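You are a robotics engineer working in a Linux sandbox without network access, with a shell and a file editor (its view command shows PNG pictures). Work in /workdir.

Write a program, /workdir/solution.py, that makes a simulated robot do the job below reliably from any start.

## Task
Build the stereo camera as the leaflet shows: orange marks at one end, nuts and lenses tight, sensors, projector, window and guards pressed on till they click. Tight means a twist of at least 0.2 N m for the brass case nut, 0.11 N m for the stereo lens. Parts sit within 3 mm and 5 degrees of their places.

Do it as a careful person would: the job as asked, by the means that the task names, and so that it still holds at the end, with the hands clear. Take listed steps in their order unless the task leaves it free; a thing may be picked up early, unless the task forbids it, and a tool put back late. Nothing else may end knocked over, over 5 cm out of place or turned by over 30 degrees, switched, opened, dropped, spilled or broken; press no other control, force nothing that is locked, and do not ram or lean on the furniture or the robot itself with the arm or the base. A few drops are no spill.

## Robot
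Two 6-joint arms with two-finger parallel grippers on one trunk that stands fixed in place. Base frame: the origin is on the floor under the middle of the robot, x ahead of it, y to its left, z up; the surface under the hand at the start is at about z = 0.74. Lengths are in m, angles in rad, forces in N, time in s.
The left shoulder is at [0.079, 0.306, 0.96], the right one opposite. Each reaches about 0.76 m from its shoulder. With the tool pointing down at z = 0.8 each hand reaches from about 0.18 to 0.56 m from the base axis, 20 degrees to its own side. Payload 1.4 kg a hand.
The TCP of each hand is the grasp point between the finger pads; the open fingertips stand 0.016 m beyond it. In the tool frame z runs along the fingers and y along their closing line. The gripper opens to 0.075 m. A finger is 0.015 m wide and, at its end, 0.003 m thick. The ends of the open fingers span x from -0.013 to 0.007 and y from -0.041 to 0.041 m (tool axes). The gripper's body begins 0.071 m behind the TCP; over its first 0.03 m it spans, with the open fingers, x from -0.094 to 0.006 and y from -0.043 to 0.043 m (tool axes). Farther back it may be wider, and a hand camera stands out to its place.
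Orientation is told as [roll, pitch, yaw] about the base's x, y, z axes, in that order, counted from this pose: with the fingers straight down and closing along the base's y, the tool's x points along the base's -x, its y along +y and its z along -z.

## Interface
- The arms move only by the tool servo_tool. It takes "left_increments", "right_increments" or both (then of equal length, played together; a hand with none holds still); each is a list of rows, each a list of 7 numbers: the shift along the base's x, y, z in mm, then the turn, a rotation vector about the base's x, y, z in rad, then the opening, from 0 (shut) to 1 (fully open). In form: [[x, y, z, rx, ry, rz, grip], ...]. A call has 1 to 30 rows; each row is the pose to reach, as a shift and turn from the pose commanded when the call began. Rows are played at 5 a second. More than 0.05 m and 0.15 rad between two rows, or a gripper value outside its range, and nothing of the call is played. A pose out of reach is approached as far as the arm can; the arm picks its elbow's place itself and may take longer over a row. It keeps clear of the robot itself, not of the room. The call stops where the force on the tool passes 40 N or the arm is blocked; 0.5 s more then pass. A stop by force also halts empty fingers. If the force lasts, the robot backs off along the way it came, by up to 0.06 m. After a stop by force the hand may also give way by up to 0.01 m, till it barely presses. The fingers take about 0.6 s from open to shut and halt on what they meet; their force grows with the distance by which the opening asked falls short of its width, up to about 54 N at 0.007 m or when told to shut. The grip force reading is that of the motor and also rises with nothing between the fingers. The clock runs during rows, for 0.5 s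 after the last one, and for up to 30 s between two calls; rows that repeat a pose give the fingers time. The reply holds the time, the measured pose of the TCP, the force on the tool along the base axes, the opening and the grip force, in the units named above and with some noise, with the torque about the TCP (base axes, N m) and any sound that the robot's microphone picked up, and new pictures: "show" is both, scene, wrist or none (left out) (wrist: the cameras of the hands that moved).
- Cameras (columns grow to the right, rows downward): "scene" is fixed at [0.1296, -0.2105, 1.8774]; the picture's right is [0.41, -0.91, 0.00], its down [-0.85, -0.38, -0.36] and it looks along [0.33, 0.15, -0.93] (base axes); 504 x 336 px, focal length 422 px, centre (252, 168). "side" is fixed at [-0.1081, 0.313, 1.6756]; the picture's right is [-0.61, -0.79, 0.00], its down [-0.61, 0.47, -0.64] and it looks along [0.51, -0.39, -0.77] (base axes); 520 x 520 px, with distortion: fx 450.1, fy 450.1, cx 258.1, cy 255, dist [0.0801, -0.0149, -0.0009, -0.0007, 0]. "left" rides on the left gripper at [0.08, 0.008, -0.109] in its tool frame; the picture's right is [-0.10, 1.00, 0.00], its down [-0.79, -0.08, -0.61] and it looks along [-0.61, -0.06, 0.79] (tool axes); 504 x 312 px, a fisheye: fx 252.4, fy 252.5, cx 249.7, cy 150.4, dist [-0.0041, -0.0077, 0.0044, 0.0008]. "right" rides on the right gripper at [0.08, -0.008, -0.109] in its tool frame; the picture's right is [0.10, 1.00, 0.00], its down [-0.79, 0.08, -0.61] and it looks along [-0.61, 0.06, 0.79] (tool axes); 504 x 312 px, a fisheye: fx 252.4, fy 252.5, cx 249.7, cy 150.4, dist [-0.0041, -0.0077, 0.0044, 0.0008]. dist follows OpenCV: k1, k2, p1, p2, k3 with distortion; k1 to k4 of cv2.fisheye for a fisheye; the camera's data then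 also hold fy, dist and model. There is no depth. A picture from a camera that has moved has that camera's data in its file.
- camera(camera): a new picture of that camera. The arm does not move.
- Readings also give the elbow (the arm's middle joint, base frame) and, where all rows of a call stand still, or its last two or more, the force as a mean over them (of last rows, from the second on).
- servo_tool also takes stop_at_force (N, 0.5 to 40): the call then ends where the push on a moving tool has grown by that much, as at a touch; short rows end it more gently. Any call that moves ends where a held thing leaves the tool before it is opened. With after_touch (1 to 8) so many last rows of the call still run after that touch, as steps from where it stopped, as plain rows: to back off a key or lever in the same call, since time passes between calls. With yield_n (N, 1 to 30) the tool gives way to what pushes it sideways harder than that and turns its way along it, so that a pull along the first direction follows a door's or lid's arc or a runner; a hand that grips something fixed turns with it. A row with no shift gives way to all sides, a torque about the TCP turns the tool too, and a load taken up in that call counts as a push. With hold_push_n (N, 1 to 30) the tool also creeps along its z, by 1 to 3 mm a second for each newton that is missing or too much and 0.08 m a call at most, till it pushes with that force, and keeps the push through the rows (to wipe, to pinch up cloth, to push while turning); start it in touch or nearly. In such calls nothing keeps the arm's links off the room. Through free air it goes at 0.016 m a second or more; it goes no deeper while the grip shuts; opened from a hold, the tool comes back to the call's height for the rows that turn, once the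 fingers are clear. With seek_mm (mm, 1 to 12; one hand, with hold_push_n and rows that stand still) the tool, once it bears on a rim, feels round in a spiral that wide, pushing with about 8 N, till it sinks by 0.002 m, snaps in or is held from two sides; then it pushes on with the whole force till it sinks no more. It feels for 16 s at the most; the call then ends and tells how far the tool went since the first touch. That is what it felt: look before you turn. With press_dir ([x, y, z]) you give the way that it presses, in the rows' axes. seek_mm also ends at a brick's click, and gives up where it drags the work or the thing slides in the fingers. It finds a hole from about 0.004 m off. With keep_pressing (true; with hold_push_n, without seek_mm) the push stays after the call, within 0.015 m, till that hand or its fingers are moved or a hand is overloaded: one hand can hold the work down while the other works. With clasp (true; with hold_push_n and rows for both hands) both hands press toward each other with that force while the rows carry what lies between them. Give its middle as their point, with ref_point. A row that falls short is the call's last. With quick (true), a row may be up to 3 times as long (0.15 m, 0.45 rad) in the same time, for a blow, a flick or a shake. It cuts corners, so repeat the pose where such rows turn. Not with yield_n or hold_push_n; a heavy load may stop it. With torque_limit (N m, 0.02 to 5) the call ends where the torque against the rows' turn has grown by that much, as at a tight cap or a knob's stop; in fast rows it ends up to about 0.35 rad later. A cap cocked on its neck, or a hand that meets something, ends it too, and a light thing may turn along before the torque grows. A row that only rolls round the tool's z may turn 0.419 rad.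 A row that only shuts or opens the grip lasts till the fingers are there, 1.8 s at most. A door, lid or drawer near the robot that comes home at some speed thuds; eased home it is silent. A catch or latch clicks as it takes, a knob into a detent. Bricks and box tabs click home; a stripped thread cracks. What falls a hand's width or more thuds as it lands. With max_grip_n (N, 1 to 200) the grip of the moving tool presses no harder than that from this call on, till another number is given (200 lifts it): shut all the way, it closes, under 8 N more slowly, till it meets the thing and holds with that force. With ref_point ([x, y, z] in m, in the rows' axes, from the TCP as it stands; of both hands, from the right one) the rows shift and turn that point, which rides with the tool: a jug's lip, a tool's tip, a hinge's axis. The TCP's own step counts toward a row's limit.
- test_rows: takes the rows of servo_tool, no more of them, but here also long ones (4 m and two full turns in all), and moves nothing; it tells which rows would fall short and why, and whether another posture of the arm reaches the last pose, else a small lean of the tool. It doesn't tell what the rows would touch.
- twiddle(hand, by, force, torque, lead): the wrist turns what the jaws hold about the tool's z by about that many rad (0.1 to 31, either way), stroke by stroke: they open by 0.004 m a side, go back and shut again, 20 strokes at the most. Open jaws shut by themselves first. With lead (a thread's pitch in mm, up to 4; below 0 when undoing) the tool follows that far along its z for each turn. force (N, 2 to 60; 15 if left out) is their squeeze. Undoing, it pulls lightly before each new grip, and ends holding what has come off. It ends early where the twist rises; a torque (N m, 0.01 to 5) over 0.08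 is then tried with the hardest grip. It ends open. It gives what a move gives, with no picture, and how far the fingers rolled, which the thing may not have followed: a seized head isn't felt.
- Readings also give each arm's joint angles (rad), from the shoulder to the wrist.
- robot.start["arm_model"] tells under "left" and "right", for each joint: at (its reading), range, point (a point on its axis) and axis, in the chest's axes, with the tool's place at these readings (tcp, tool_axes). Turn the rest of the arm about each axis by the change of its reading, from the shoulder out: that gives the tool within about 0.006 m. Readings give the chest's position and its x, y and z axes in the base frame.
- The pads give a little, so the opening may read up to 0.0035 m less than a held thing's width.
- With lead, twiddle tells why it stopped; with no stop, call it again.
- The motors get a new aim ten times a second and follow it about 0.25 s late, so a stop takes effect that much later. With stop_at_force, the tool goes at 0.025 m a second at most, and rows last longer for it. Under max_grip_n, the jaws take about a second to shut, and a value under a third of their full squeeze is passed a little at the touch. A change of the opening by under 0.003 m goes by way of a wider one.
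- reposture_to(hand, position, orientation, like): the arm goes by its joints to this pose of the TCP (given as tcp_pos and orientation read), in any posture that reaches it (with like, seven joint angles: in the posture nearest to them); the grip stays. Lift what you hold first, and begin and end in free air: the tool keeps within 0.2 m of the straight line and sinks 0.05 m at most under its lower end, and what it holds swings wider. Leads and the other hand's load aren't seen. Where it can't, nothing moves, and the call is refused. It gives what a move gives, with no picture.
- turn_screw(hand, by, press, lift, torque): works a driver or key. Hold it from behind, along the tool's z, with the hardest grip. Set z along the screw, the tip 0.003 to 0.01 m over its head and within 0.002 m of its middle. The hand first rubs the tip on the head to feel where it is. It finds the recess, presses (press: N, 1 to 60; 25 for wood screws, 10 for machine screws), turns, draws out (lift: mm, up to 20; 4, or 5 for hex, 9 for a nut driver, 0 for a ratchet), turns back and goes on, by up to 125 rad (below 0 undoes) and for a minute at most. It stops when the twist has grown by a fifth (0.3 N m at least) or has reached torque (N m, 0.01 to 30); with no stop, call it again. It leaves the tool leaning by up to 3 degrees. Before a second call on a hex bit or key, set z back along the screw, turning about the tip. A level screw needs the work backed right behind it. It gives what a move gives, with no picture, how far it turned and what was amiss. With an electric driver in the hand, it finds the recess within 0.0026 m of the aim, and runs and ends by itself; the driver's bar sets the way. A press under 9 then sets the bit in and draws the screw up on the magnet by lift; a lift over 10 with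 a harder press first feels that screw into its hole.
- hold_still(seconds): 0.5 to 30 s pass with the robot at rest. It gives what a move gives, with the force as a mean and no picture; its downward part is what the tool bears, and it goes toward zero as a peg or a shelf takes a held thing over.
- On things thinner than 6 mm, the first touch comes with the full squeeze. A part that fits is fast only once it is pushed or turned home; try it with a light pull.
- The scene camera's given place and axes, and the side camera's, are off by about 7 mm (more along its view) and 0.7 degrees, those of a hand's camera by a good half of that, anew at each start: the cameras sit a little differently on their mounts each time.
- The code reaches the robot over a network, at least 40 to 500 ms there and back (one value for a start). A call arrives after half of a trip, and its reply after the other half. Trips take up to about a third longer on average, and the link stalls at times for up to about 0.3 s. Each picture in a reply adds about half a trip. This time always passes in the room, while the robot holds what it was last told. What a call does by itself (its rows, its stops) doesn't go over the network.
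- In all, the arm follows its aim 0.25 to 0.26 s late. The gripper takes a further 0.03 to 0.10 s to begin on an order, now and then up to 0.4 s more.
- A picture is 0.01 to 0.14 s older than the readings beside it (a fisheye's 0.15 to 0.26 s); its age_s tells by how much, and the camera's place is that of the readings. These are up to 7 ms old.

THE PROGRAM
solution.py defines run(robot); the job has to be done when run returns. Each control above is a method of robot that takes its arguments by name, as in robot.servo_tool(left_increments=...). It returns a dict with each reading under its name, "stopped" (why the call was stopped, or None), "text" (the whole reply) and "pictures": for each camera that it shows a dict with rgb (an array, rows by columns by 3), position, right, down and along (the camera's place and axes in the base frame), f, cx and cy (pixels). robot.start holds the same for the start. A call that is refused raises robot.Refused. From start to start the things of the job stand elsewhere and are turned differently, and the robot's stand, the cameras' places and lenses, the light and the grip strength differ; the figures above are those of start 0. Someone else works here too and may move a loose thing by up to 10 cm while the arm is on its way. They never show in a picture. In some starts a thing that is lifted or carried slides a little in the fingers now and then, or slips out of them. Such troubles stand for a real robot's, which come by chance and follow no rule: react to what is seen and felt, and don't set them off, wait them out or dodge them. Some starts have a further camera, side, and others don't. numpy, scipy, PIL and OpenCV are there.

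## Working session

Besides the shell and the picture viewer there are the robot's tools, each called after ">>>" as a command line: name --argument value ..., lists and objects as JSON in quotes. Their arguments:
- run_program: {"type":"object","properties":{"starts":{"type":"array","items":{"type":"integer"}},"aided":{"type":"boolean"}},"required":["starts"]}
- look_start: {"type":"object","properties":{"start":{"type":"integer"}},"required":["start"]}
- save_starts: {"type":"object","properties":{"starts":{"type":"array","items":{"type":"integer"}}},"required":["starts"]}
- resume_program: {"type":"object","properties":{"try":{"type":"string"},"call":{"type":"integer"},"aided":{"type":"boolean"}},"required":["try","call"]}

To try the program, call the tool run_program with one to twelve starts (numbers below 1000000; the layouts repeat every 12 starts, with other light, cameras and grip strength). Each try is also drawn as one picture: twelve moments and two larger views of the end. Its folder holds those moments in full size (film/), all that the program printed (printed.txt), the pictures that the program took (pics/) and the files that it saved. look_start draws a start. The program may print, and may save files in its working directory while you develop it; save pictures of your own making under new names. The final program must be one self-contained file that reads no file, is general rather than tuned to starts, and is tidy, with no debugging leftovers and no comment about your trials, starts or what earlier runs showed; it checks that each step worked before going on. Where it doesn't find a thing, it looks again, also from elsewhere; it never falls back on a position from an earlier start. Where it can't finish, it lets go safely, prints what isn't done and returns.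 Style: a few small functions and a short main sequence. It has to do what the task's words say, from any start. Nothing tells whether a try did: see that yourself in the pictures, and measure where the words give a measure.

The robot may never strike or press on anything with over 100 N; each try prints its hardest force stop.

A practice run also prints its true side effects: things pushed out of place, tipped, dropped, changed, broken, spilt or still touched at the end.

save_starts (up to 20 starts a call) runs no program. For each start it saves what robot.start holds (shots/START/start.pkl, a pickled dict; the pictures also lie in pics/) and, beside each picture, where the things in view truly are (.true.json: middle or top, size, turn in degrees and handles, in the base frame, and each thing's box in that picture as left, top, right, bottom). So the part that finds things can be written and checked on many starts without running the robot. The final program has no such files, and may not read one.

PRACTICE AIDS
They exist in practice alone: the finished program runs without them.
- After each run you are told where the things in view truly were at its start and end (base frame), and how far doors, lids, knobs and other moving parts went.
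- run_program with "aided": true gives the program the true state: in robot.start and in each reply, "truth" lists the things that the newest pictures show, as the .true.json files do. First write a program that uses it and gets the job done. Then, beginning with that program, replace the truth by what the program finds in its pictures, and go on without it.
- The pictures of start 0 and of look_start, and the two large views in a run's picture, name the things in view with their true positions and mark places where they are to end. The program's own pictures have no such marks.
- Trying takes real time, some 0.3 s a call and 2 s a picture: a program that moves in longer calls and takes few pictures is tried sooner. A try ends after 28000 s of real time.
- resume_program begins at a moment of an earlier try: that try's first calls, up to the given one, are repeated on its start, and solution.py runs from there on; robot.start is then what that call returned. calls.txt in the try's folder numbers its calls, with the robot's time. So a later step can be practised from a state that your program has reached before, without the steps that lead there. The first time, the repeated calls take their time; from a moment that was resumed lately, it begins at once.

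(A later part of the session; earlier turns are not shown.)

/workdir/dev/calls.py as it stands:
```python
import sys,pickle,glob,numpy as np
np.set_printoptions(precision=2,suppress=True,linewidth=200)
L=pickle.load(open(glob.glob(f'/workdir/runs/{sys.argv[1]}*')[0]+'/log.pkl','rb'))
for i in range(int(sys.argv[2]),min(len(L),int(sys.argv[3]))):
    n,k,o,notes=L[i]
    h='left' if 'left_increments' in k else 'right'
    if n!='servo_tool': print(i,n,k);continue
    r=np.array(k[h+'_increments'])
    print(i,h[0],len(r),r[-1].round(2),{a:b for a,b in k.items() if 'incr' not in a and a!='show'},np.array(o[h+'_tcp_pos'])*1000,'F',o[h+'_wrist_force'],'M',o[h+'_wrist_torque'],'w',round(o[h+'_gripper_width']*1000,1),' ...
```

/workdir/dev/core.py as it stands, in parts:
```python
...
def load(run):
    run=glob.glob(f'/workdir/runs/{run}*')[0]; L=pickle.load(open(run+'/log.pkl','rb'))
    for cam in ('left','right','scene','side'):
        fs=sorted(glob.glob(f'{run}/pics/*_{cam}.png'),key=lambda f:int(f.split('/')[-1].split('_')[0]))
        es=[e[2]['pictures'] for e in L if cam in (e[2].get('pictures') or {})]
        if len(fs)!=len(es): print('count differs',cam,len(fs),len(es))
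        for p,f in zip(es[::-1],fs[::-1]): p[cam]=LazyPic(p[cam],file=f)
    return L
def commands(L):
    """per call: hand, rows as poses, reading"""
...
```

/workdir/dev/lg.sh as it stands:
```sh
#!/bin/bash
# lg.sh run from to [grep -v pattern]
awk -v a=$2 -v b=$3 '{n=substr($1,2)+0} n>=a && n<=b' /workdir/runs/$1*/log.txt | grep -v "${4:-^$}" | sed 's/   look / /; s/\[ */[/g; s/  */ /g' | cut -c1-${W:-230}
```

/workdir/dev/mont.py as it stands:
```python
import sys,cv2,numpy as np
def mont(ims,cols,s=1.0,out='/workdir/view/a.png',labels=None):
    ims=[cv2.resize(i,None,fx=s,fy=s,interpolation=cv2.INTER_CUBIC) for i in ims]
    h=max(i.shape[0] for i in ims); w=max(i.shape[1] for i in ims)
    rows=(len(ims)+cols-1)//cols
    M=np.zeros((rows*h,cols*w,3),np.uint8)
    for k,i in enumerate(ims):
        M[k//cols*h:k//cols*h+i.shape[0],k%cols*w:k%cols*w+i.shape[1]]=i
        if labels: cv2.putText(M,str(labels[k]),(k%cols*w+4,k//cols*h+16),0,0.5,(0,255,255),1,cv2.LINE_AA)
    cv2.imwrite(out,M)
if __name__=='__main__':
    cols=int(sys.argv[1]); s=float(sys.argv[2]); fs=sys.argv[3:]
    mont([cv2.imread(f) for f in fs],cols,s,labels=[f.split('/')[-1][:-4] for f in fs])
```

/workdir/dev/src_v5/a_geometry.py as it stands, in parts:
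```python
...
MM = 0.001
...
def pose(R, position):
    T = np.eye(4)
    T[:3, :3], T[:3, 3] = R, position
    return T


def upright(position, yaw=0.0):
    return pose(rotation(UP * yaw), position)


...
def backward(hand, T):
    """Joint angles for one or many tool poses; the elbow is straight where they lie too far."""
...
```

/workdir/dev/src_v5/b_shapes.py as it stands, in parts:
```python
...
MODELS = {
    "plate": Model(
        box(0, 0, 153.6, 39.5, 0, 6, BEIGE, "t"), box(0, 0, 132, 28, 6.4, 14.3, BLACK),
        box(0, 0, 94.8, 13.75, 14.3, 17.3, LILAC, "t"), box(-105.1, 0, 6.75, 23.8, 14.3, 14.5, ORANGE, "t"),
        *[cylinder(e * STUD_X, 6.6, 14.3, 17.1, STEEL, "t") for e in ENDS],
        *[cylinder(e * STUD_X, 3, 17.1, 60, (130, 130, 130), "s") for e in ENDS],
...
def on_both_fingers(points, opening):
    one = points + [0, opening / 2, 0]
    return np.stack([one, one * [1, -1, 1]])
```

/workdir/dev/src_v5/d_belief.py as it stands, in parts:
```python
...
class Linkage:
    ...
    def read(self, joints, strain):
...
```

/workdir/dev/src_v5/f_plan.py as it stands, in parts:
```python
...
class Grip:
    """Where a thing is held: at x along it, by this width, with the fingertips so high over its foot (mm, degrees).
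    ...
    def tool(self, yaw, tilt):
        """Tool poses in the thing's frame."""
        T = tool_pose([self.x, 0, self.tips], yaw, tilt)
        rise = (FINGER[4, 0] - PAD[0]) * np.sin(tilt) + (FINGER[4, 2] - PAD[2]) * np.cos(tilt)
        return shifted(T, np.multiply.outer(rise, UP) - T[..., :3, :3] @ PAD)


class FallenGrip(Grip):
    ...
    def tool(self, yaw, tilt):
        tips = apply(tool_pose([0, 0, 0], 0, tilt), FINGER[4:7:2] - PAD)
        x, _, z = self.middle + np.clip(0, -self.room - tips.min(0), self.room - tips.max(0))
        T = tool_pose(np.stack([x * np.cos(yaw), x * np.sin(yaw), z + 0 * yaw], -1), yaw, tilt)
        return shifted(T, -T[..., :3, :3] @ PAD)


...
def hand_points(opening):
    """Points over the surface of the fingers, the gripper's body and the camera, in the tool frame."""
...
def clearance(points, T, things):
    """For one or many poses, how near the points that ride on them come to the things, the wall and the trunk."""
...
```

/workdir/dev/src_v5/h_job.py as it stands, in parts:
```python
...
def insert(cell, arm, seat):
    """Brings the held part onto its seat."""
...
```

```bash
cd /workdir; W=210 dev/lg.sh 021_start75 462 500 | grep -v "admit\|forget" | cut -c1-165; W=210 dev/lg.sh 021_start73 505 560 | grep -v "admit\|forget" | cut -c1-165
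```

```text
#464 1187s try_entry r(0.463 0.027 0.822 y39 t21) lag[-6.3 -2.9 -10.5] F[-3.4 -3.4 2.3] Mz0.00 w28.0 lens B[-61.7 -0.5 50.3 y-0.0 t0.4]T[-62 0 50 y-62 t0] pla98/100 
#465 1189s try_entry r(0.463 0.027 0.822 y42 t21) lag[-4.3 -1.2 -8.6] F[-3.3 -1.1 1.2] Mz-0.59 w28.0 lens B[-61.5 -0.7 50.5 y3.0 t0.4]T[-62 0 50 y-59 t0] pla94/95 sh
#466 1192s try_entry r(0.463 0.027 0.822 y33 t22) lag[-3.8 -1.2 -8.8] F[0. -1.4 3.1] Mz0.06 w28.0 lens B[-61.5 -0.8 50.6 y-6.2 t0.3]T[-62 0 50 y-69 t0] pla98/94 she9
#467 1194s try_entry r(0.463 0.027 0.822 y38 t21) lag[-3.6 -0.9 -8.9] F[-2. -2. 2.4] Mz-0.08 w28.0 lens B[-61.5 -1.0 50.7 y-0.5 t0.8]T[-62 0 50 y-63 t0] pla97/100 sh
#467 1194s entry False [0. 0.] 3
#469 1197s try_entry r(0.463 0.026 0.822 y39 t21) lag[0.6 1.1 5.2] F[0.4 0.1 -0.8] Mz-0.07 w28.0 lens B[-61.0 -0.9 50.7 y-0.2 t0.6]T[-62 0 50 y-63 t0] pla92/95 she90
#476 1208s try_entry r(0.465 0.029 0.824 y39 t23) lag[-10.3 -8.5 -21.2] F[1.6 1.4 5.1] Mz0.00 w28.0 lens B[-64.1 1.7 52.7 y-0.1 t0.8]T[-64 2 51 y-62 t1] pla94/92 she
#477 1210s try_entry r(0.465 0.030 0.824 y32 t23) lag[-9.7 -8.4 -17.2] F[1.6 -0.1 4.4] Mz0.07 w28.0 lens B[-65.0 1.9 52.8 y-6.6 t1.6]T[-65 2 51 y-69 t2] pla100/91 sh
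#478 1213s try_entry r(0.467 0.030 0.824 y46 t24) lag[-12.5 -9.9 -17.1] F[1.2 1.7 4.2] Mz-0.08 w28.0 lens B[-65.8 3.8 52.7 y6.8 t2.0]T[-66 3 51 y-56 t3] pla93/87 she
#479 1215s try_entry r(0.467 0.030 0.824 y39 t24) lag[-14.4 -13.6 -16.9] F[1.5 0.6 2. ] Mz0.07 w28.0 lens B[-66.1 3.8 52.9 y0.5 t2.9]T[-66 4 51 y-62 t3] pla93/88 she
#479 1215s entry False [0. 0.] 5
#481 1218s try_entry r(0.464 0.026 0.827 y39 t22) lag[0.3 1. 0.3] F[0.9 1.6 0.9] Mz0.05 w28.0 lens B[-60.9 0.1 55.9 y0.2 t0.2]T[-61 1 54 y-62 t1] pla94/94 she90/238 
#486 1227s try_entry r(0.463 0.027 0.822 y39 t21) lag[-16.4 -11.3 -31.5] F[2.6 0.4 8.2] Mz0.00 w28.0 lens B[-61.4 -0.8 50.9 y-0.1 t0.5]T[-62 0 50 y-62 t0] pla96/99 s
#487 1229s try_entry r(0.463 0.027 0.822 y42 t21) lag[-12.4 -8.1 -25.2] F[-1.3 -0.4 5.3] Mz-0.54 w28.0 lens B[-61.4 -0.8 50.8 y3.0 t0.6]T[-62 0 50 y-59 t0] pla94/95 
#488 1232s try_entry r(0.463 0.027 0.822 y33 t21) lag[-12.1 -7.9 -25.2] F[0.9 1.2 6.6] Mz0.04 w28.0 lens B[-61.3 -0.9 50.9 y-6.4 t0.4]T[-62 0 50 y-69 t0] pla98/94 sh
#489 1234s try_entry r(0.463 0.027 0.822 y37 t21) lag[-11.5 -8.1 -25.2] F[-4.4 -3.4 6.5] Mz-0.08 w28.0 lens B[-61.4 -0.9 50.8 y-1.6 t0.7]T[-62 0 50 y-64 t0] pla96/10
#489 1234s entry False [0. 0.] 8
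#491 1237s try_entry r(0.463 0.027 0.822 y39 t21) lag[0.8 -0. 5.5] F[2.4 2.1 -0.6] Mz0.00 w28.0 lens B[-61.2 -0.8 50.8 y0.0 t0.3]T[-62 -1 50 y-62 t0] pla94/97 she89/
#499 1249s try_entry r(0.464 0.026 0.822 y39 t22) lag[-10.8 -10. -23.6] F[-1.8 -0.5 5.5] Mz0.07 w28.0 lens B[-61.2 -0.4 51.0 y0.2 t0.4]T[-62 0 49 y-62 t1] pla95/97 s
#500 1251s try_entry r(0.463 0.027 0.822 y33 t22) lag[-7.8 -8.6 -18.8] F[1.9 1.1 4.5] Mz0.06 w28.0 lens B[-61.5 -0.5 51.1 y-6.2 t1.2]T[-61 0 49 y-69 t1] pla99/93 she
#505 1119s try_entry r(0.506 0.018 0.822 y30 t30) lag[-20.5 -12.7 -31.4] F[0.2 1. 5.5] Mz-0.05 w28.1 lens B[62.0 -0.1 50.2 y-0.1 t0.3]T[61 0 50 y-110 t0] pla96/149 s
#505 1119s entry False [0. 0.] 8
#507 1122s try_entry r(0.506 0.017 0.822 y31 t30) lag[1.1 0.6 5.8] F[-1.8 -0.4 -1.4] Mz-0.02 w28.1 lens B[62.5 -0.3 50.4 y0.5 t0.2]T[61 0 50 y-109 t0] pla97/150 she9
#515 1132s try_entry r(0.508 0.016 0.824 y30 t31) lag[-18.9 -12.3 -31.2] F[-1.7 -0.4 6.1] Mz-0.01 w28.1 lens B[63.3 2.8 52.5 y-0.1 t0.7]T[63 3 52 y-110 t1] pla94/141
#516 1134s try_entry r(0.509 0.018 0.824 y24 t31) lag[-17.6 -9. -25.4] F[-2.8 -1.7 3. ] Mz0.03 w28.1 lens B[62.9 3.9 52.6 y-6.6 t0.6]T[62 4 52 y-116 t1] pla94/146 sh
#517 1136s try_entry r(0.509 0.016 0.824 y37 t31) lag[-18.7 -8.2 -25.5] F[1.4 0.7 6. ] Mz-0.05 w28.1 lens B[63.4 2.7 52.3 y6.2 t1.4]T[63 2 51 y-104 t1] pla91/145 she
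#518 1137s try_entry r(0.509 0.016 0.824 y31 t32) lag[-20. -9.1 -26.1] F[2. 1.2 4. ] Mz0.04 w28.1 lens B[63.0 3.6 52.5 y0.2 t1.3]T[62 3 51 y-110 t1] pla96/143 she91/
#518 1137s entry False [1.2 0. ] 6
#520 1140s try_entry r(0.506 0.016 0.827 y31 t30) lag[1. 4.5 0.6] F[0.9 1.3 -0.5] Mz-0.01 w28.1 lens B[63.9 -0.1 55.9 y0.6 t0.1]T[63 0 55 y-109 t0] pla97/148 she91/3
#525 1147s try_entry r(0.506 0.018 0.822 y30 t30) lag[-20. -10.2 -29.6] F[-0.9 -0.9 4.5] Mz-0.04 w28.1 lens B[62.0 0.1 50.2 y0.1 t0.1]T[62 1 50 y-110 t0] pla99/154 s
#526 1149s try_entry r(0.506 0.017 0.822 y35 t30) lag[-14.2 -6.7 -23.5] F[-3.7 -1.3 4. ] Mz-0.37 w28.1 lens B[62.0 -0.1 50.3 y4.8 t0.2]T[62 1 50 y-105 t0] pla91/152 
#527 1151s try_entry r(0.505 0.019 0.822 y24 t30) lag[-14.4 -6. -23.1] F[-2.7 -2.2 3.8] Mz0.05 w28.1 lens B[61.9 -0.2 50.1 y-6.6 t0.5]T[62 1 50 y-117 t0] pla99/165 s
#528 1153s try_entry r(0.506 0.018 0.822 y29 t30) lag[-14.4 -5.2 -23.3] F[1.8 1.2 5.3] Mz-0.07 w28.1 lens B[61.8 -0.2 50.2 y-1.1 t0.6]T[62 0 50 y-111 t0] pla97/153 s
#528 1153s entry False [-1.2 0. ] 6
#530 1156s try_entry r(0.506 0.017 0.822 y31 t30) lag[1.7 2.6 5.8] F[2.1 3.2 -1.7] Mz-0.07 w28.1 lens B[62.4 -0.1 50.3 y1.0 t0.1]T[62 1 50 y-109 t0] pla100/154 she91
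#536 1164s try_entry r(0.506 0.018 0.822 y30 t30) lag[-17.8 -12.2 -29.4] F[0.2 0.9 5. ] Mz-0.01 w28.1 lens B[61.8 0.4 50.0 y-0.0 t0.2]T[61 1 50 y-111 t0] pla91/141 s
#536 1164s entry True [0. 1.2] 6
#537 1166s push_home r(0.506 0.018 0.821 y31 t30) lag[-7.1 -5.2 -13. ] F[1.8 1.9 3. ] Mz-0.04 w28.1 lens B[61.9 0.2 50.0 y0.2 t0.2]T[61 1 50 y-111 t0] pla83/129 she8
#538 1167s home True 
#541 1171s is_seated r(0.506 0.012 0.864 y32 t30) lag[-0.6 3.1 4.9] F[0.2 0.8 0.3] Mz-0.04 w45.2 lens B[61.3 1.0 49.4 y0.1 t0.0]T[61 1 50 y-110 t0] pla98/118 she91/3
#541 1171s SEATED True lens B[61.6 0.3 49.1 y0.1 t0.0]T[61 1 50 y-110 t0]
#543 1180s screw_down l(0.505 0.024 0.856 y43 t36) lag[0. -1.4 1.2] F[-7.4 7. -1.5] Mz0.00 w38.6 lens B[61.4 1.2 49.6 y0.1 t0.0]T[61 1 50 y-110 t0] pla!47/47 she!19/
#544 1182s straddle l(0.515 0.017 0.864 y44 t36) lag[-2.7 0.2 -3.8] F[-3.8 4.2 -0.5] Mz-0.04 w38.6 lens B[61.7 1.0 49.4 y0.1 t0.0]T[61 1 50 y-110 t0] pla86/83 she83/
#547 1186s straddle l(0.511 0.016 0.823 y44 t36) lag[-1.4 -1.8 -0.5] F[3.4 -2.8 0.1] Mz0.02 w38.6 lens B[61.5 0.9 49.6 y0.1 t0.0]T[61 1 50 y-110 t0] pla70/108 she85/
#551 1199s screw_down l(0.509 0.023 0.820 y44 t36) lag[-1.5 -1.3 -1.1] F[-9.4 9.2 -0.5] Mz-0.02 w38.6 lens B[61.6 0.9 49.9 y0.1 t0.0]T[61 0 49 y123 t0] pla72/113 she
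#556 1215s screw_down l(0.509 0.021 0.821 y44 t36) lag[0.2 -1.4 0.8] F[-9.3 8.2 -2. ] Mz0.04 w38.7 lens B[61.6 0.9 49.3 y0.1 t0.0]T[61 0 49 y9 t0] pla82/128 she82/30
```

```bash
cd /workdir; python - <<'EOF'
import glob,pickle,collections
c=collections.Counter()
for d in glob.glob('runs/0*'):
    try: L=pickle.load(open(d+'/log.pkl','rb'))
    except Exception: continue
    for e in L:
        if len(e)>2 and isinstance(e[2],dict) and e[2].get('heard'): c[repr(e[2]['heard'])]+=1
print(c)
EOF
cat dev/t41.py | head -30
cat > dev/t48.py <<'EOF'
exec(open('/workdir/dev/core.py').read())
class T: pass
b=T(); b.model=MODELS['board']; b.pose=upright([0.5,0,0.757]); b.kind='board'
for tilt in (8,22,36,49):
    print(tilt,[ [round(float(clearance(hand_points(0.029+o),b.pose@upright([0,0,0.0017])@GRIPS['projector'][0].tool(np.radians(a),np.radians(tilt)),[b]))*1000,1) for o in (0,0.004)] for a in range(0,91,10)])
EOF
python dev/t48.py
```

```text
Counter({"'snap'": 110, "'pop'": 4, "'thud'": 1})
import sys,glob,re,pickle; sys.path.insert(0,'/workdir/dev')
from core import *
for d in sorted(glob.glob('/workdir/runs/01[78]*')+glob.glob('/workdir/runs/02*')):
    try: L=pickle.load(open(d+'/log.pkl','rb'))
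    except Exception: continue
    seg=[]; segs=[]
    for i,(n,k,o,notes) in enumerate(L):
        if k.get('quick'):
            h=notes.get('hand')
            if not h: continue
            ms=notes.get('matches',[])
            J=np.delete(o[h+'_joint angles'],2)
            row=(i,h,J,np.linalg.norm(o[h+'_wrist_force']),np.mean([not m['ok'] for m in ms if m['kind']=='shell'] or [0]),stance_of(h,notes['pose']))
            if seg and (i-seg[-1][0]>12 or h!=seg[-1][1]): segs.append(seg); seg=[]
            seg.append(row)
    if seg: segs.append(seg)
    for s in segs:
        z=np.array([r[5][:3] for r in s])*1000
        print(d[-7:],s[0][0],s[0][1][0],len(s),'J',np.round(s[0][2],2).tolist(),'yaw/tilt',np.degrees(s[0][5][3:]).round().tolist(),'F %.1f'%np.mean([r[3] for r in s]),'miss %.2f'%np.mean([r[4] for r in s]),'dz',np.diff(z,axis=0).std(0).round(1) if len(s)>2 else '')
8 [[5.7, 5.7], [5.2, 5.7], [4.4, 4.8], [3.8, 2.9], [2.1, 1.6], [1.6, 0.8], [1.6, 0.1], [1.6, 0.0], [1.6, 0.6], [2.8, 1.6]]
22 [[5.7, 5.7], [5.6, 5.7], [3.9, 4.7], [3.1, 2.1], [1.4, 0.9], [0.9, 0.9], [0.9, 0.4], [0.9, 0.2], [1.2, 0.7], [2.8, 0.9]]
36 [[5.8, 5.8], [5.4, 5.8], [4.7, 4.6], [3.0, 2.0], [1.3, 0.0], [0.3, -0.5], [-0.1, -0.5], [0.2, -0.5], [1.1, -0.5], [2.8, 0.8]]
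49 [[5.6, 5.6], [3.3, 3.0], [2.9, 2.9], [2.9, 2.3], [1.6, 0.3], [0.5, -1.0], [0.1, -1.7], [0.3, -1.6], [1.2, -0.8], [2.8, 0.8]]
```

```bash
cd /workdir; W=170 dev/lg.sh 021_start72 305 317; python dev/calls.py 021_start72 308 316 | cut -c1-220; W=170 dev/lg.sh 021_start83 146 156;  python dev/calls.py 021_start83 149 156 | cut -c1-220; for r in runs/018* runs/021*; do grep -A1 "home True click" $r/log.txt >/dev/null; grep "push_home.*projector" $r/log.txt | tail -1 | awk -v r=$r '{print substr(r,15), $8,$9}' ; done | tr '\n' ';'
```

```text
#305 659s try_entry r(0.463 -0.118 0.784 y44 t15) lag[-8.1 -2. -11.6] F[0.7 -0.1 3.8] Mz0.05 w27.6 projector B[-0.4 -1.8 23.9 y-16.5 t0.6]T[1 -3 24 y-169 t0] pla88/206 bo
#306 661s try_entry r(0.463 -0.117 0.784 y36 t15) lag[-7.5 -3.2 -11.5] F[0.7 -0.5 3.2] Mz0.03 w27.6 projector B[-1.3 -1.2 24.1 y-24.3 t0.4]T[0 -2 24 y-177 t0] pla89/288 s
#307 663s try_entry r(0.465 -0.117 0.782 y29 t16) lag[-9.4 -2.5 -9.9] F[-2. -1.5 3. ] Mz0.22 w27.6 projector B[0.0 0.9 22.2 y-31.4 t0.4]T[1 0 22 y176 t0] pla91/343 she!45
#307 663s entry True [0. 0.] 5
#308 665s push_home r(0.465 -0.117 0.781 y29 t16) lag[-13.2 -6. -16.4] F[2.4 0.7 3.1] Mz0.12 w27.6 projector B[0.0 1.0 21.5 y-31.0 t0.4]T[1 0 22 y176 t0] pla90/339 she!45
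#309 667s push_home r(0.465 -0.117 0.780 y30 t16) lag[-20.7 -9.9 -23.6] F[0.1 0.1 5.8] Mz0.12 w27.6 projector B[-0.1 0.9 20.5 y-30.7 t0.4]T[1 0 20 y176 t0] pla89/334 she!
#310 669s push_home r(0.465 -0.117 0.780 y30 t16) lag[-31.3 -15.5 -33.1] F[1.2 1.4 9.3] Mz0.11 w27.6 projector B[0.1 1.2 19.6 y-30.6 t0.6]T[1 0 20 y177 t0] pla92/344 she!
#311 672s !! None heard: snap
#311 672s push_home r(0.465 -0.117 0.778 y30 t15) lag[-41.8 -21.2 -41.6] F[-0.7 1.4 15. ] Mz0.13 w27.6 projector B[0.0 1.0 18.3 y-30.6 t1.1]T[1 0 19 y177 t1] pla90/333 sh
#312 674s home True click
#313 675s !! None heard: pop
#315 678s is_seated r(0.463 -0.116 0.822 y30 t15) lag[1.1 0.2 6.7] F[0.5 -0.2 -3.1] Mz0.03 w30.0 projector B[0.3 -0.1 18.7 y-0.1 t0.2]T[0 -2 61 y179 t1] pla!53/203 boa!31
#316 681s view_from r(0.427 -0.155 0.895 y12 t10) lag[2.4 1.1 3.6] F[1.5 1.3 1.2] Mz0.07 w30.5 projector B[0.3 -0.1 18.7 y-0.1 t0.2]T? pla68/345 boa!31/44 win79/38
#317 684s view_from r(0.438 -0.166 0.865 y45 t19) lag[0.6 2. 3.7] F[3.1 1.1 -2.4] Mz-0.04 w30.6 projector B[0.3 -0.1 18.7 y-0.1 t0.2]T? pla61/223 she78/84 boa!0/0 pro!11/
#317 684s forget projector B[0.3 -0.1 18.7 y-0.1 t0.2]T? is_seated
#317 684s SEATED False projector B[0.3 -0.1 18.7 y-0.1 t0.2]T?
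#317 684s <#317 the projector doesn't sit on its seat>
308 r 5 [-3.84 -4.04 -7.67 -0.01  0.01  0.02  0.  ] {} [ 469.  -121.3  781.2] F [2.4, 0.7, 3.1] M [-0.04, 0.03, 0.12] w 27.6 g 53.9  
309 r 5 [-7.77 -4.36 -8.62 -0.02  0.03 -0.    0.  ] {} [ 468.7 -121.8  779.7] F [0.1, 0.1, 5.8] M [-0.04, 0.05, 0.12] w 27.6 g 54.1  
310 r 6 [-10.82  -5.85 -11.03  -0.02   0.04  -0.     0.  ] {} [ 468.5 -122.1  778.2] F [1.2, 1.4, 9.3] M [-0.15, -0.02, 0.11] w 27.6 g 54.0  
311 r 6 [-11.29  -5.62 -10.52  -0.02   0.04   0.     0.  ] {} [ 467.7 -122.   776.2] F [-0.7, 1.4, 15.0] M [-0.1, -0.03, 0.13] w 27.6 g 53.7 snap 
312 r 6 [38.2  19.36 39.24  0.08 -0.14 -0.    0.  ] {} [ 468.9 -120.7  779.2] F [-4.2, -2.2, 0.8] M [0.01, -0.06, 0.11] w 27.4 g 54.2  
313 r 2 [ 4.78  3.24  5.46  0.   -0.03  0.01  0.  ] {} [ 469.2 -120.3  779.1] F [-8.6, -3.3, 1.5] M [-0.05, -0.09, -0.04] w 27.4 g 53.8 pop 
314 r 3 [-0.   -0.    0.    0.   -0.   -0.    0.43] {} [ 468.5 -119.4  779.5] F [-1.6, -1.7, 0.4] M [0.06, -0.07, 0.03] w 30.0 g 0.1  
315 r 6 [-0.38  0.69 50.06 -0.    0.   -0.    0.43] {} [ 467.4 -120.1  822.7] F [0.5, -0.2, -3.1] M [0.05, -0.02, 0.03] w 30.0 g 0.0  
#149 372s try_entry l(0.509 0.029 0.781 y-13 t49) lag[-22.1 13.9 -27.6] F[3.2 -2.7 2. ] Mz0.03 w27.3 projector B[0.1 0.3 20.7 y47.4 t0.3]T[-1 0 20 y91 t1] pla75/234 boa72
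#149 372s entry True [0. 0.] 5
#150 374s !! None heard: snap
#150 374s push_home l(0.509 0.029 0.780 y-13 t49) lag[-23. 14.1 -30.1] F[1.5 -1.3 2. ] Mz0.07 w27.3 projector B[0.3 0.4 19.3 y47.4 t0.2]T[-1 0 19 y91 t0] pla79/242 boa66/
#151 376s home True click
#153 380s !! None heard: pop
#154 382s is_seated l(0.507 0.030 0.826 y-13 t49) lag[2.4 -1.2 3.3] F[0.3 1.2 -1.4] Mz0.03 w32.3 projector B[-0.1 -0.7 18.7 y-0.1 t0.1]T[0 0 19 y90 t0] pla81/217 boa63/13
#154 382s SEATED True projector B[0.2 -0.5 18.6 y-0.1 t0.1]T[0 0 19 y90 t0]
#154 382s PICK spacer B[-56.1 -54.2 0.3 y88.3 t0.0]T[-56 -54 0 y109 t0] left merit 0.87 grip x0
#155 386s scan_long l(0.459 0.082 0.823 y-2 t23) lag[-1. 0.3 -0.5] F[-2.1 1.1 0.5] Mz-0.02 w30.5 spacer B[-56.1 -54.2 0.3 y88.4 t0.0]T[-56 -54 0 y109 t0] pla86/348 she88/
#156 388s straddle l(0.460 0.084 0.793 y-2 t23) lag[-1.3 0.1 -2.6] F[-1. 0. 0.7] Mz0.02 w30.5 spacer B[-56.1 -54.2 0.3 y88.5 t0.0]T[-56 -54 0 y109 t0] pla84/321 boa96/97 
149 l 10 [-24.61  14.75 -37.52   0.07   0.11  -0.01   0.  ] {} [515.4  32.1 783.2] F [3.2, -2.7, 2.0] M [0.0, -0.11, 0.03] w 27.3 g 56.6  
150 l 4 [-1.54 -0.56 -4.21 -0.    0.   -0.    0.  ] {} [514.8  31.3 781.5] F [1.5, -1.3, 2.0] M [0.21, -0.02, 0.07] w 27.3 g 57.0 snap 
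151 l 4 [14.61 -9.71 19.77 -0.04 -0.07  0.    0.  ] {} [514.9  30.4 782.2] F [0.3, -0.1, 1.7] M [0.13, 0.02, 0.05] w 27.3 g 56.4  
152 l 2 [ 8.74 -5.48 11.32 -0.03 -0.05  0.    0.  ] {} [515.6  31.4 782.4] F [-6.5, 3.5, 1.7] M [-0.04, -0.05, 0.05] w 27.3 g 56.7  
153 l 3 [ 0.    0.   -0.   -0.   -0.   -0.    0.43] {} [515.2  28.6 783.2] F [0.2, 0.4, 0.3] M [-0.02, 0.0, -0.03] w 32.1 g 0.1 pop 
154 l 6 [ 0.01 -1.44 50.55 -0.01 -0.   -0.    0.43] {} [512.7  30.  829.7] F [0.3, 1.2, -1.4] M [-0.05, -0.03, 0.03] w 32.3 g 0.0  
155 l 11 [-50.92  55.62  -9.87   0.07   0.48   0.18   0.4 ] {} [465.2  84.1 823.6] F [-2.1, 1.1, 0.5] M [0.03, -0.03, -0.02] w 30.5 g 0.2  
61 y-93 t15);62 y59 t49);63 y-34 t15);64 y-70 t23);65 y-55 t22);66 y24 t24);67 y-74 t35);68 y46 t9);69 y40 t9);70 y-91 t49);71 y-103 t49);72 y30 t15);73 y-87 t15);74 y68 t50);75 y-41 t15);76 y-70 t23);77 y-47 t29);78 y-63 t36);79 y-73 t36);80 y38 t9);81 y90 t7);82 y-86 t49);83 y-13 t49);
```

```bash
cd /workdir; cat > dev/lags.py <<'EOF'
import sys; sys.path.insert(0,'/workdir/dev')
from core import *
def lags(run,a,b):
    L=pickle.load(open(glob.glob(f'/workdir/runs/{run}*')[0]+'/log.pkl','rb')); C=commands(L)
    for i in range(a,b):
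        if i in C:
            h,Ts,R=C[i]; o=L[i][2]; J=backward(h,R)
            print(i,h[0],'lag',((backward(h,Ts[-1])-J)*1000).round(0),'J',(J*1000).round(0),'F',o[h+'_wrist_force'],'M',o[h+'_wrist_torque'],'w',o[h+'_gripper_width'],o.get('heard') or '')
if __name__=='__main__': lags(sys.argv[1],int(sys.argv[2]),int(sys.argv[3]))
EOF
python dev/lags.py 021_start72 309 316; python dev/lags.py 021_start83 149 155; python dev/lags.py 021_start73 626 634;  python dev/lags.py 021_start77 592 600; grep -n "pop" runs/021_start7[37]/log.txt; grep -i -o ".\{100\}pop.\{100\}" runs/021_start73/calls.txt | head
```

```text
309 r lag [-1. 43. 23. 24.  7.  9.] J [ 400.  755. 1597.  492. 1513. -104.] F [0.1, 0.1, 5.8] M [-0.04, 0.05, 0.12] w 0.0276 
310 r lag [-3. 61. 34. 39.  7. 10.] J [ 401.  759. 1598.  489. 1517. -106.] F [1.2, 1.4, 9.3] M [-0.15, -0.02, 0.11] w 0.0276 
311 r lag [-7. 74. 55. 41.  4.  8.] J [ 405.  768. 1588.  500. 1526. -105.] F [-0.7, 1.4, 15.0] M [-0.1, -0.03, 0.13] w 0.0276 snap
312 r lag [-6. 10.  4.  9. -7.  9.] J [ 405.  758. 1595.  491. 1521. -102.] F [-4.2, -2.2, 0.8] M [0.01, -0.06, 0.11] w 0.0274 
313 r lag [-1. -3.  5. -4. -1.  3.] J [ 406.  761. 1589.  495. 1522. -106.] F [-8.6, -3.3, 1.5] M [-0.05, -0.09, -0.04] w 0.0274 pop
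314 r lag [-2. -2.  4. -5.  0. -3.] J [ 408.  759. 1590.  495. 1521. -100.] F [-1.6, -1.7, 0.4] M [0.06, -0.07, 0.03] w 0.03 
315 r lag [ -1. -11.  -9.  14.  -1.  -1.] J [ 407.  684. 1531.  637. 1522. -100.] F [0.5, -0.2, -3.1] M [0.05, -0.02, 0.03] w 0.03 
149 l lag [ 1. 24. 21. 68. -3. -1.] J [ 597.  759. 1826. -267. 1849.  265.] F [3.2, -2.7, 2.0] M [0.0, -0.11, 0.03] w 0.0273 
150 l lag [ 1. 29. 19. 72. -7. -3.] J [ 599.  762. 1835. -286. 1850.  266.] F [1.5, -1.3, 2.0] M [0.21, -0.02, 0.07] w 0.0273 snap
151 l lag [-1.  9.  0. 44. -5.  2.] J [ 602.  761. 1841. -301. 1855.  263.] F [0.3, -0.1, 1.7] M [0.13, 0.02, 0.05] w 0.0273 
152 l lag [ 2.  0. -1.  1. -1. -0.] J [ 600.  761. 1842. -304. 1856.  263.] F [-6.5, 3.5, 1.7] M [-0.04, -0.05, 0.05] w 0.0273 
153 l lag [-1.  1. -1.  6.  4. -1.] J [ 603.  760. 1842. -308. 1850.  264.] F [0.2, 0.4, 0.3] M [-0.02, 0.0, -0.03] w 0.0321 pop
154 l lag [ -2.  -1. -10.   6.  -4.  -0.] J [ 605.  637. 1825. -162. 1854.  263.] F [0.3, 1.2, -1.4] M [-0.05, -0.03, 0.03] w 0.0323 
626 l lag [ 1. 49. 39. 27.  7. -3.] J [ 436.  794. 1457.  416. 1519.  -29.] F [-3.4, -0.2, 8.2] M [0.03, 0.02, 0.01] w 0.0265 
627 l lag [ 2. 72. 52. 50.  7. -4.] J [ 435.  796. 1455.  420. 1520.  -28.] F [-0.9, 0.7, 12.5] M [0.02, 0.12, 0.0] w 0.0265 
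628 l lag [ 3. 95. 62. 77.  9. -5.] J [ 434.  798. 1456.  420. 1520.  -27.] F [-2.2, 0.0, 14.5] M [0.12, 0.07, 0.04] w 0.0265 
629 l lag [  1. 114.  85.  91.  12.  -6.] J [ 435.  804. 1448.  431. 1520.  -26.] F [-0.5, 1.3, 19.0] M [0.06, 0.09, 0.02] w 0.0265 snap
630 l lag [ 3. 16. 16. -9.  3. -3.] J [ 433.  792. 1452.  421. 1521.  -28.] F [3.9, -2.2, -0.1] M [0.05, -0.04, 0.02] w 0.0265 pop
631 l lag [ -0.   1.  18. -26.   2.  -4.] J [ 434.  793. 1449.  423. 1522.  -27.] F [-1.8, 0.1, 1.2] M [0.07, 0.01, 0.0] w 0.0265 
632 l lag [ -1.   2.  16. -24.  -4.  -2.] J [ 434.  791. 1451.  420. 1528.  -28.] F [-1.7, 1.8, 1.0] M [0.07, -0.01, 0.01] w 0.0315 
633 l lag [  0. -11.   7.  -9.   2.  -3.] J [ 434.  731. 1377.  561. 1528.  -28.] F [-0.9, 0.4, -1.6] M [-0.01, -0.05, -0.01] w 0.0315 
592 l lag [ -3.  16.   6.  22.  -3. -10.] J [ 512.  882. 1324.  451. 1550.  -62.] F [0.4, -0.9, 0.3] M [0.01, 0.02, 0.03] w 0.0263 
593 l lag [-1. 32. 18. 32.  3. -5.] J [ 513.  886. 1324.  448. 1550.  -66.] F [0.3, 0.8, 4.4] M [0.01, -0.04, 0.01] w 0.0263 
594 l lag [-2. 52. 29. 59.  5. -5.] J [ 514.  885. 1328.  445. 1552.  -67.] F [0.7, -1.2, 8.2] M [-0.08, -0.07, -0.02] w 0.0263 
595 l lag [-2. 77. 45. 93.  5. -9.] J [ 516.  886. 1329.  447. 1555.  -66.] F [-1.1, 0.5, 11.0] M [0.03, -0.07, -0.03] w 0.0263 snap
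596 l lag [-2. 11.  4. 10. -3. -6.] J [ 516.  884. 1328.  440. 1554.  -64.] F [-1.1, 1.2, 2.6] M [-0.07, -0.02, -0.04] w 0.0263 pop
597 l lag [-2. -1.  0. -4. -5. -4.] J [ 516.  883. 1326.  443. 1553.  -65.] F [1.3, -0.4, 0.1] M [-0.01, 0.01, 0.02] w 0.0263 
598 l lag [-1. -1. -1. -3. -4. -3.] J [ 516.  883. 1327.  442. 1553.  -65.] F [0.7, 0.6, 0.1] M [0.0, 0.0, 0.01] w 0.0315 
599 l lag [-2. -7. -5. -2. -6. -5.] J [ 516.  820. 1246.  594. 1553.  -66.] F [0.1, 0.1, 0.0] M [-0.02, -0.01, -0.03] w 0.0315 
runs/021_start73/log.txt:332:#630 1384s    !! None heard: pop
runs/021_start77/log.txt:331:#596 1535s    !! None heard: pop
```

```bash
cd /workdir; cat > dev/t48.py <<'EOF'
exec(open('/workdir/dev/core.py').read())
class T: pass
b=T(); b.model=MODELS['board']; b.pose=upright([0.5,0,0.757]); b.kind='board'
def dense(opening):
    depths=np.arange(16,-20,-0.5)*MM
    thickness = np.interp(-depths, np.array([-16, -5.4, 10.7, 32.8, 58]) * MM, np.array([2.6, 4.7, 7.5, 16.5, 29]) * MM)
    finger = [[x, thick, z] for z, thick in zip(depths, thickness) for x in np.linspace(z - 20 * MM, 6.7 * MM, 20)]
    return np.vstack(on_both_fingers(np.array(finger), opening))
for f in (dense,hand_points):
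  for tips in (4,6,8):
    g=Grip(0,29,tips,ANY_WAY)
    for tilt in (8,15,22,36,49):
        out=[]
        for a in range(30,91,10):
            os_=np.arange(26,45,0.25)*MM
            ok=[o for o in os_ if clearance(f(o),b.pose@upright([0,0,0.0017])@g.tool(np.radians(a),np.radians(tilt)),[b])<0]
            out.append(round(ok[0]*1000,1) if ok else 45)
        print(f.__name__,tips,tilt,np.array(out))
EOF
python dev/t48.py
```

```text
dense 4 8 [45.  35.5 31.5 30.  30.2 31.8 34.8]
dense 4 15 [45.  34.  30.2 29.2 29.5 31.5 34.5]
dense 4 22 [45.  32.5 29.2 28.2 29.  31.  34.2]
dense 4 36 [34.  28.  26.  26.  27.2 29.8 33.5]
dense 4 49 [26.  26.  26.  26.  26.  27.5 33. ]
dense 6 8 [45.  37.  32.8 31.  31.2 32.8 35.2]
dense 6 15 [45.  36.  31.8 30.5 30.8 32.2 35.2]
dense 6 22 [45.  34.8 31.  29.8 30.2 32.  35. ]
dense 6 36 [45.  32.2 29.  28.2 29.  31.2 34.5]
dense 6 49 [32.  26.5 26.  26.  26.8 29.5 33.5]
dense 8 8 [45.  38.5 34.  32.2 32.2 33.5 36.2]
dense 8 15 [45.  38.  33.5 31.8 31.8 33.2 36. ]
dense 8 22 [45.  38.  33.8 32.  32.  33.2 36. ]
dense 8 36 [45.  36.8 32.5 31.  31.  32.5 35.2]
dense 8 49 [45.  33.  29.8 28.8 29.2 31.2 34.5]
hand_points 4 8 [45.  35.5 31.5 30.  30.2 31.8 34.8]
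hand_points 4 15 [45.  34.5 30.8 29.5 30.  31.8 34.8]
hand_points 4 22 [45.  33.5 30.  29.  29.8 31.5 34.8]
hand_points 4 36 [45.  33.2 29.8 28.8 29.5 31.5 34.8]
hand_points 4 49 [45.  34.2 30.5 29.2 29.8 31.5 34.8]
hand_points 6 8 [45.  40.  35.2 33.2 33.2 34.5 37. ]
hand_points 6 15 [45.  40.5 35.5 33.5 33.2 34.5 37. ]
hand_points 6 22 [45.  41.2 36.2 34.  33.5 34.5 37. ]
hand_points 6 36 [45.  33.2 29.8 28.8 29.5 31.5 34.8]
hand_points 6 49 [45.  34.2 30.5 29.2 29.8 31.5 34.8]
hand_points 8 8 [45.  40.  35.2 33.2 33.2 34.5 37. ]
hand_points 8 15 [45.  40.5 35.5 33.5 33.2 34.5 37. ]
hand_points 8 22 [45.  41.2 36.2 34.  33.5 34.5 37. ]
hand_points 8 36 [45.  45.  38.  35.2 34.5 35.  37. ]
hand_points 8 49 [45.  34.2 30.5 29.2 29.8 31.5 34.8]
```

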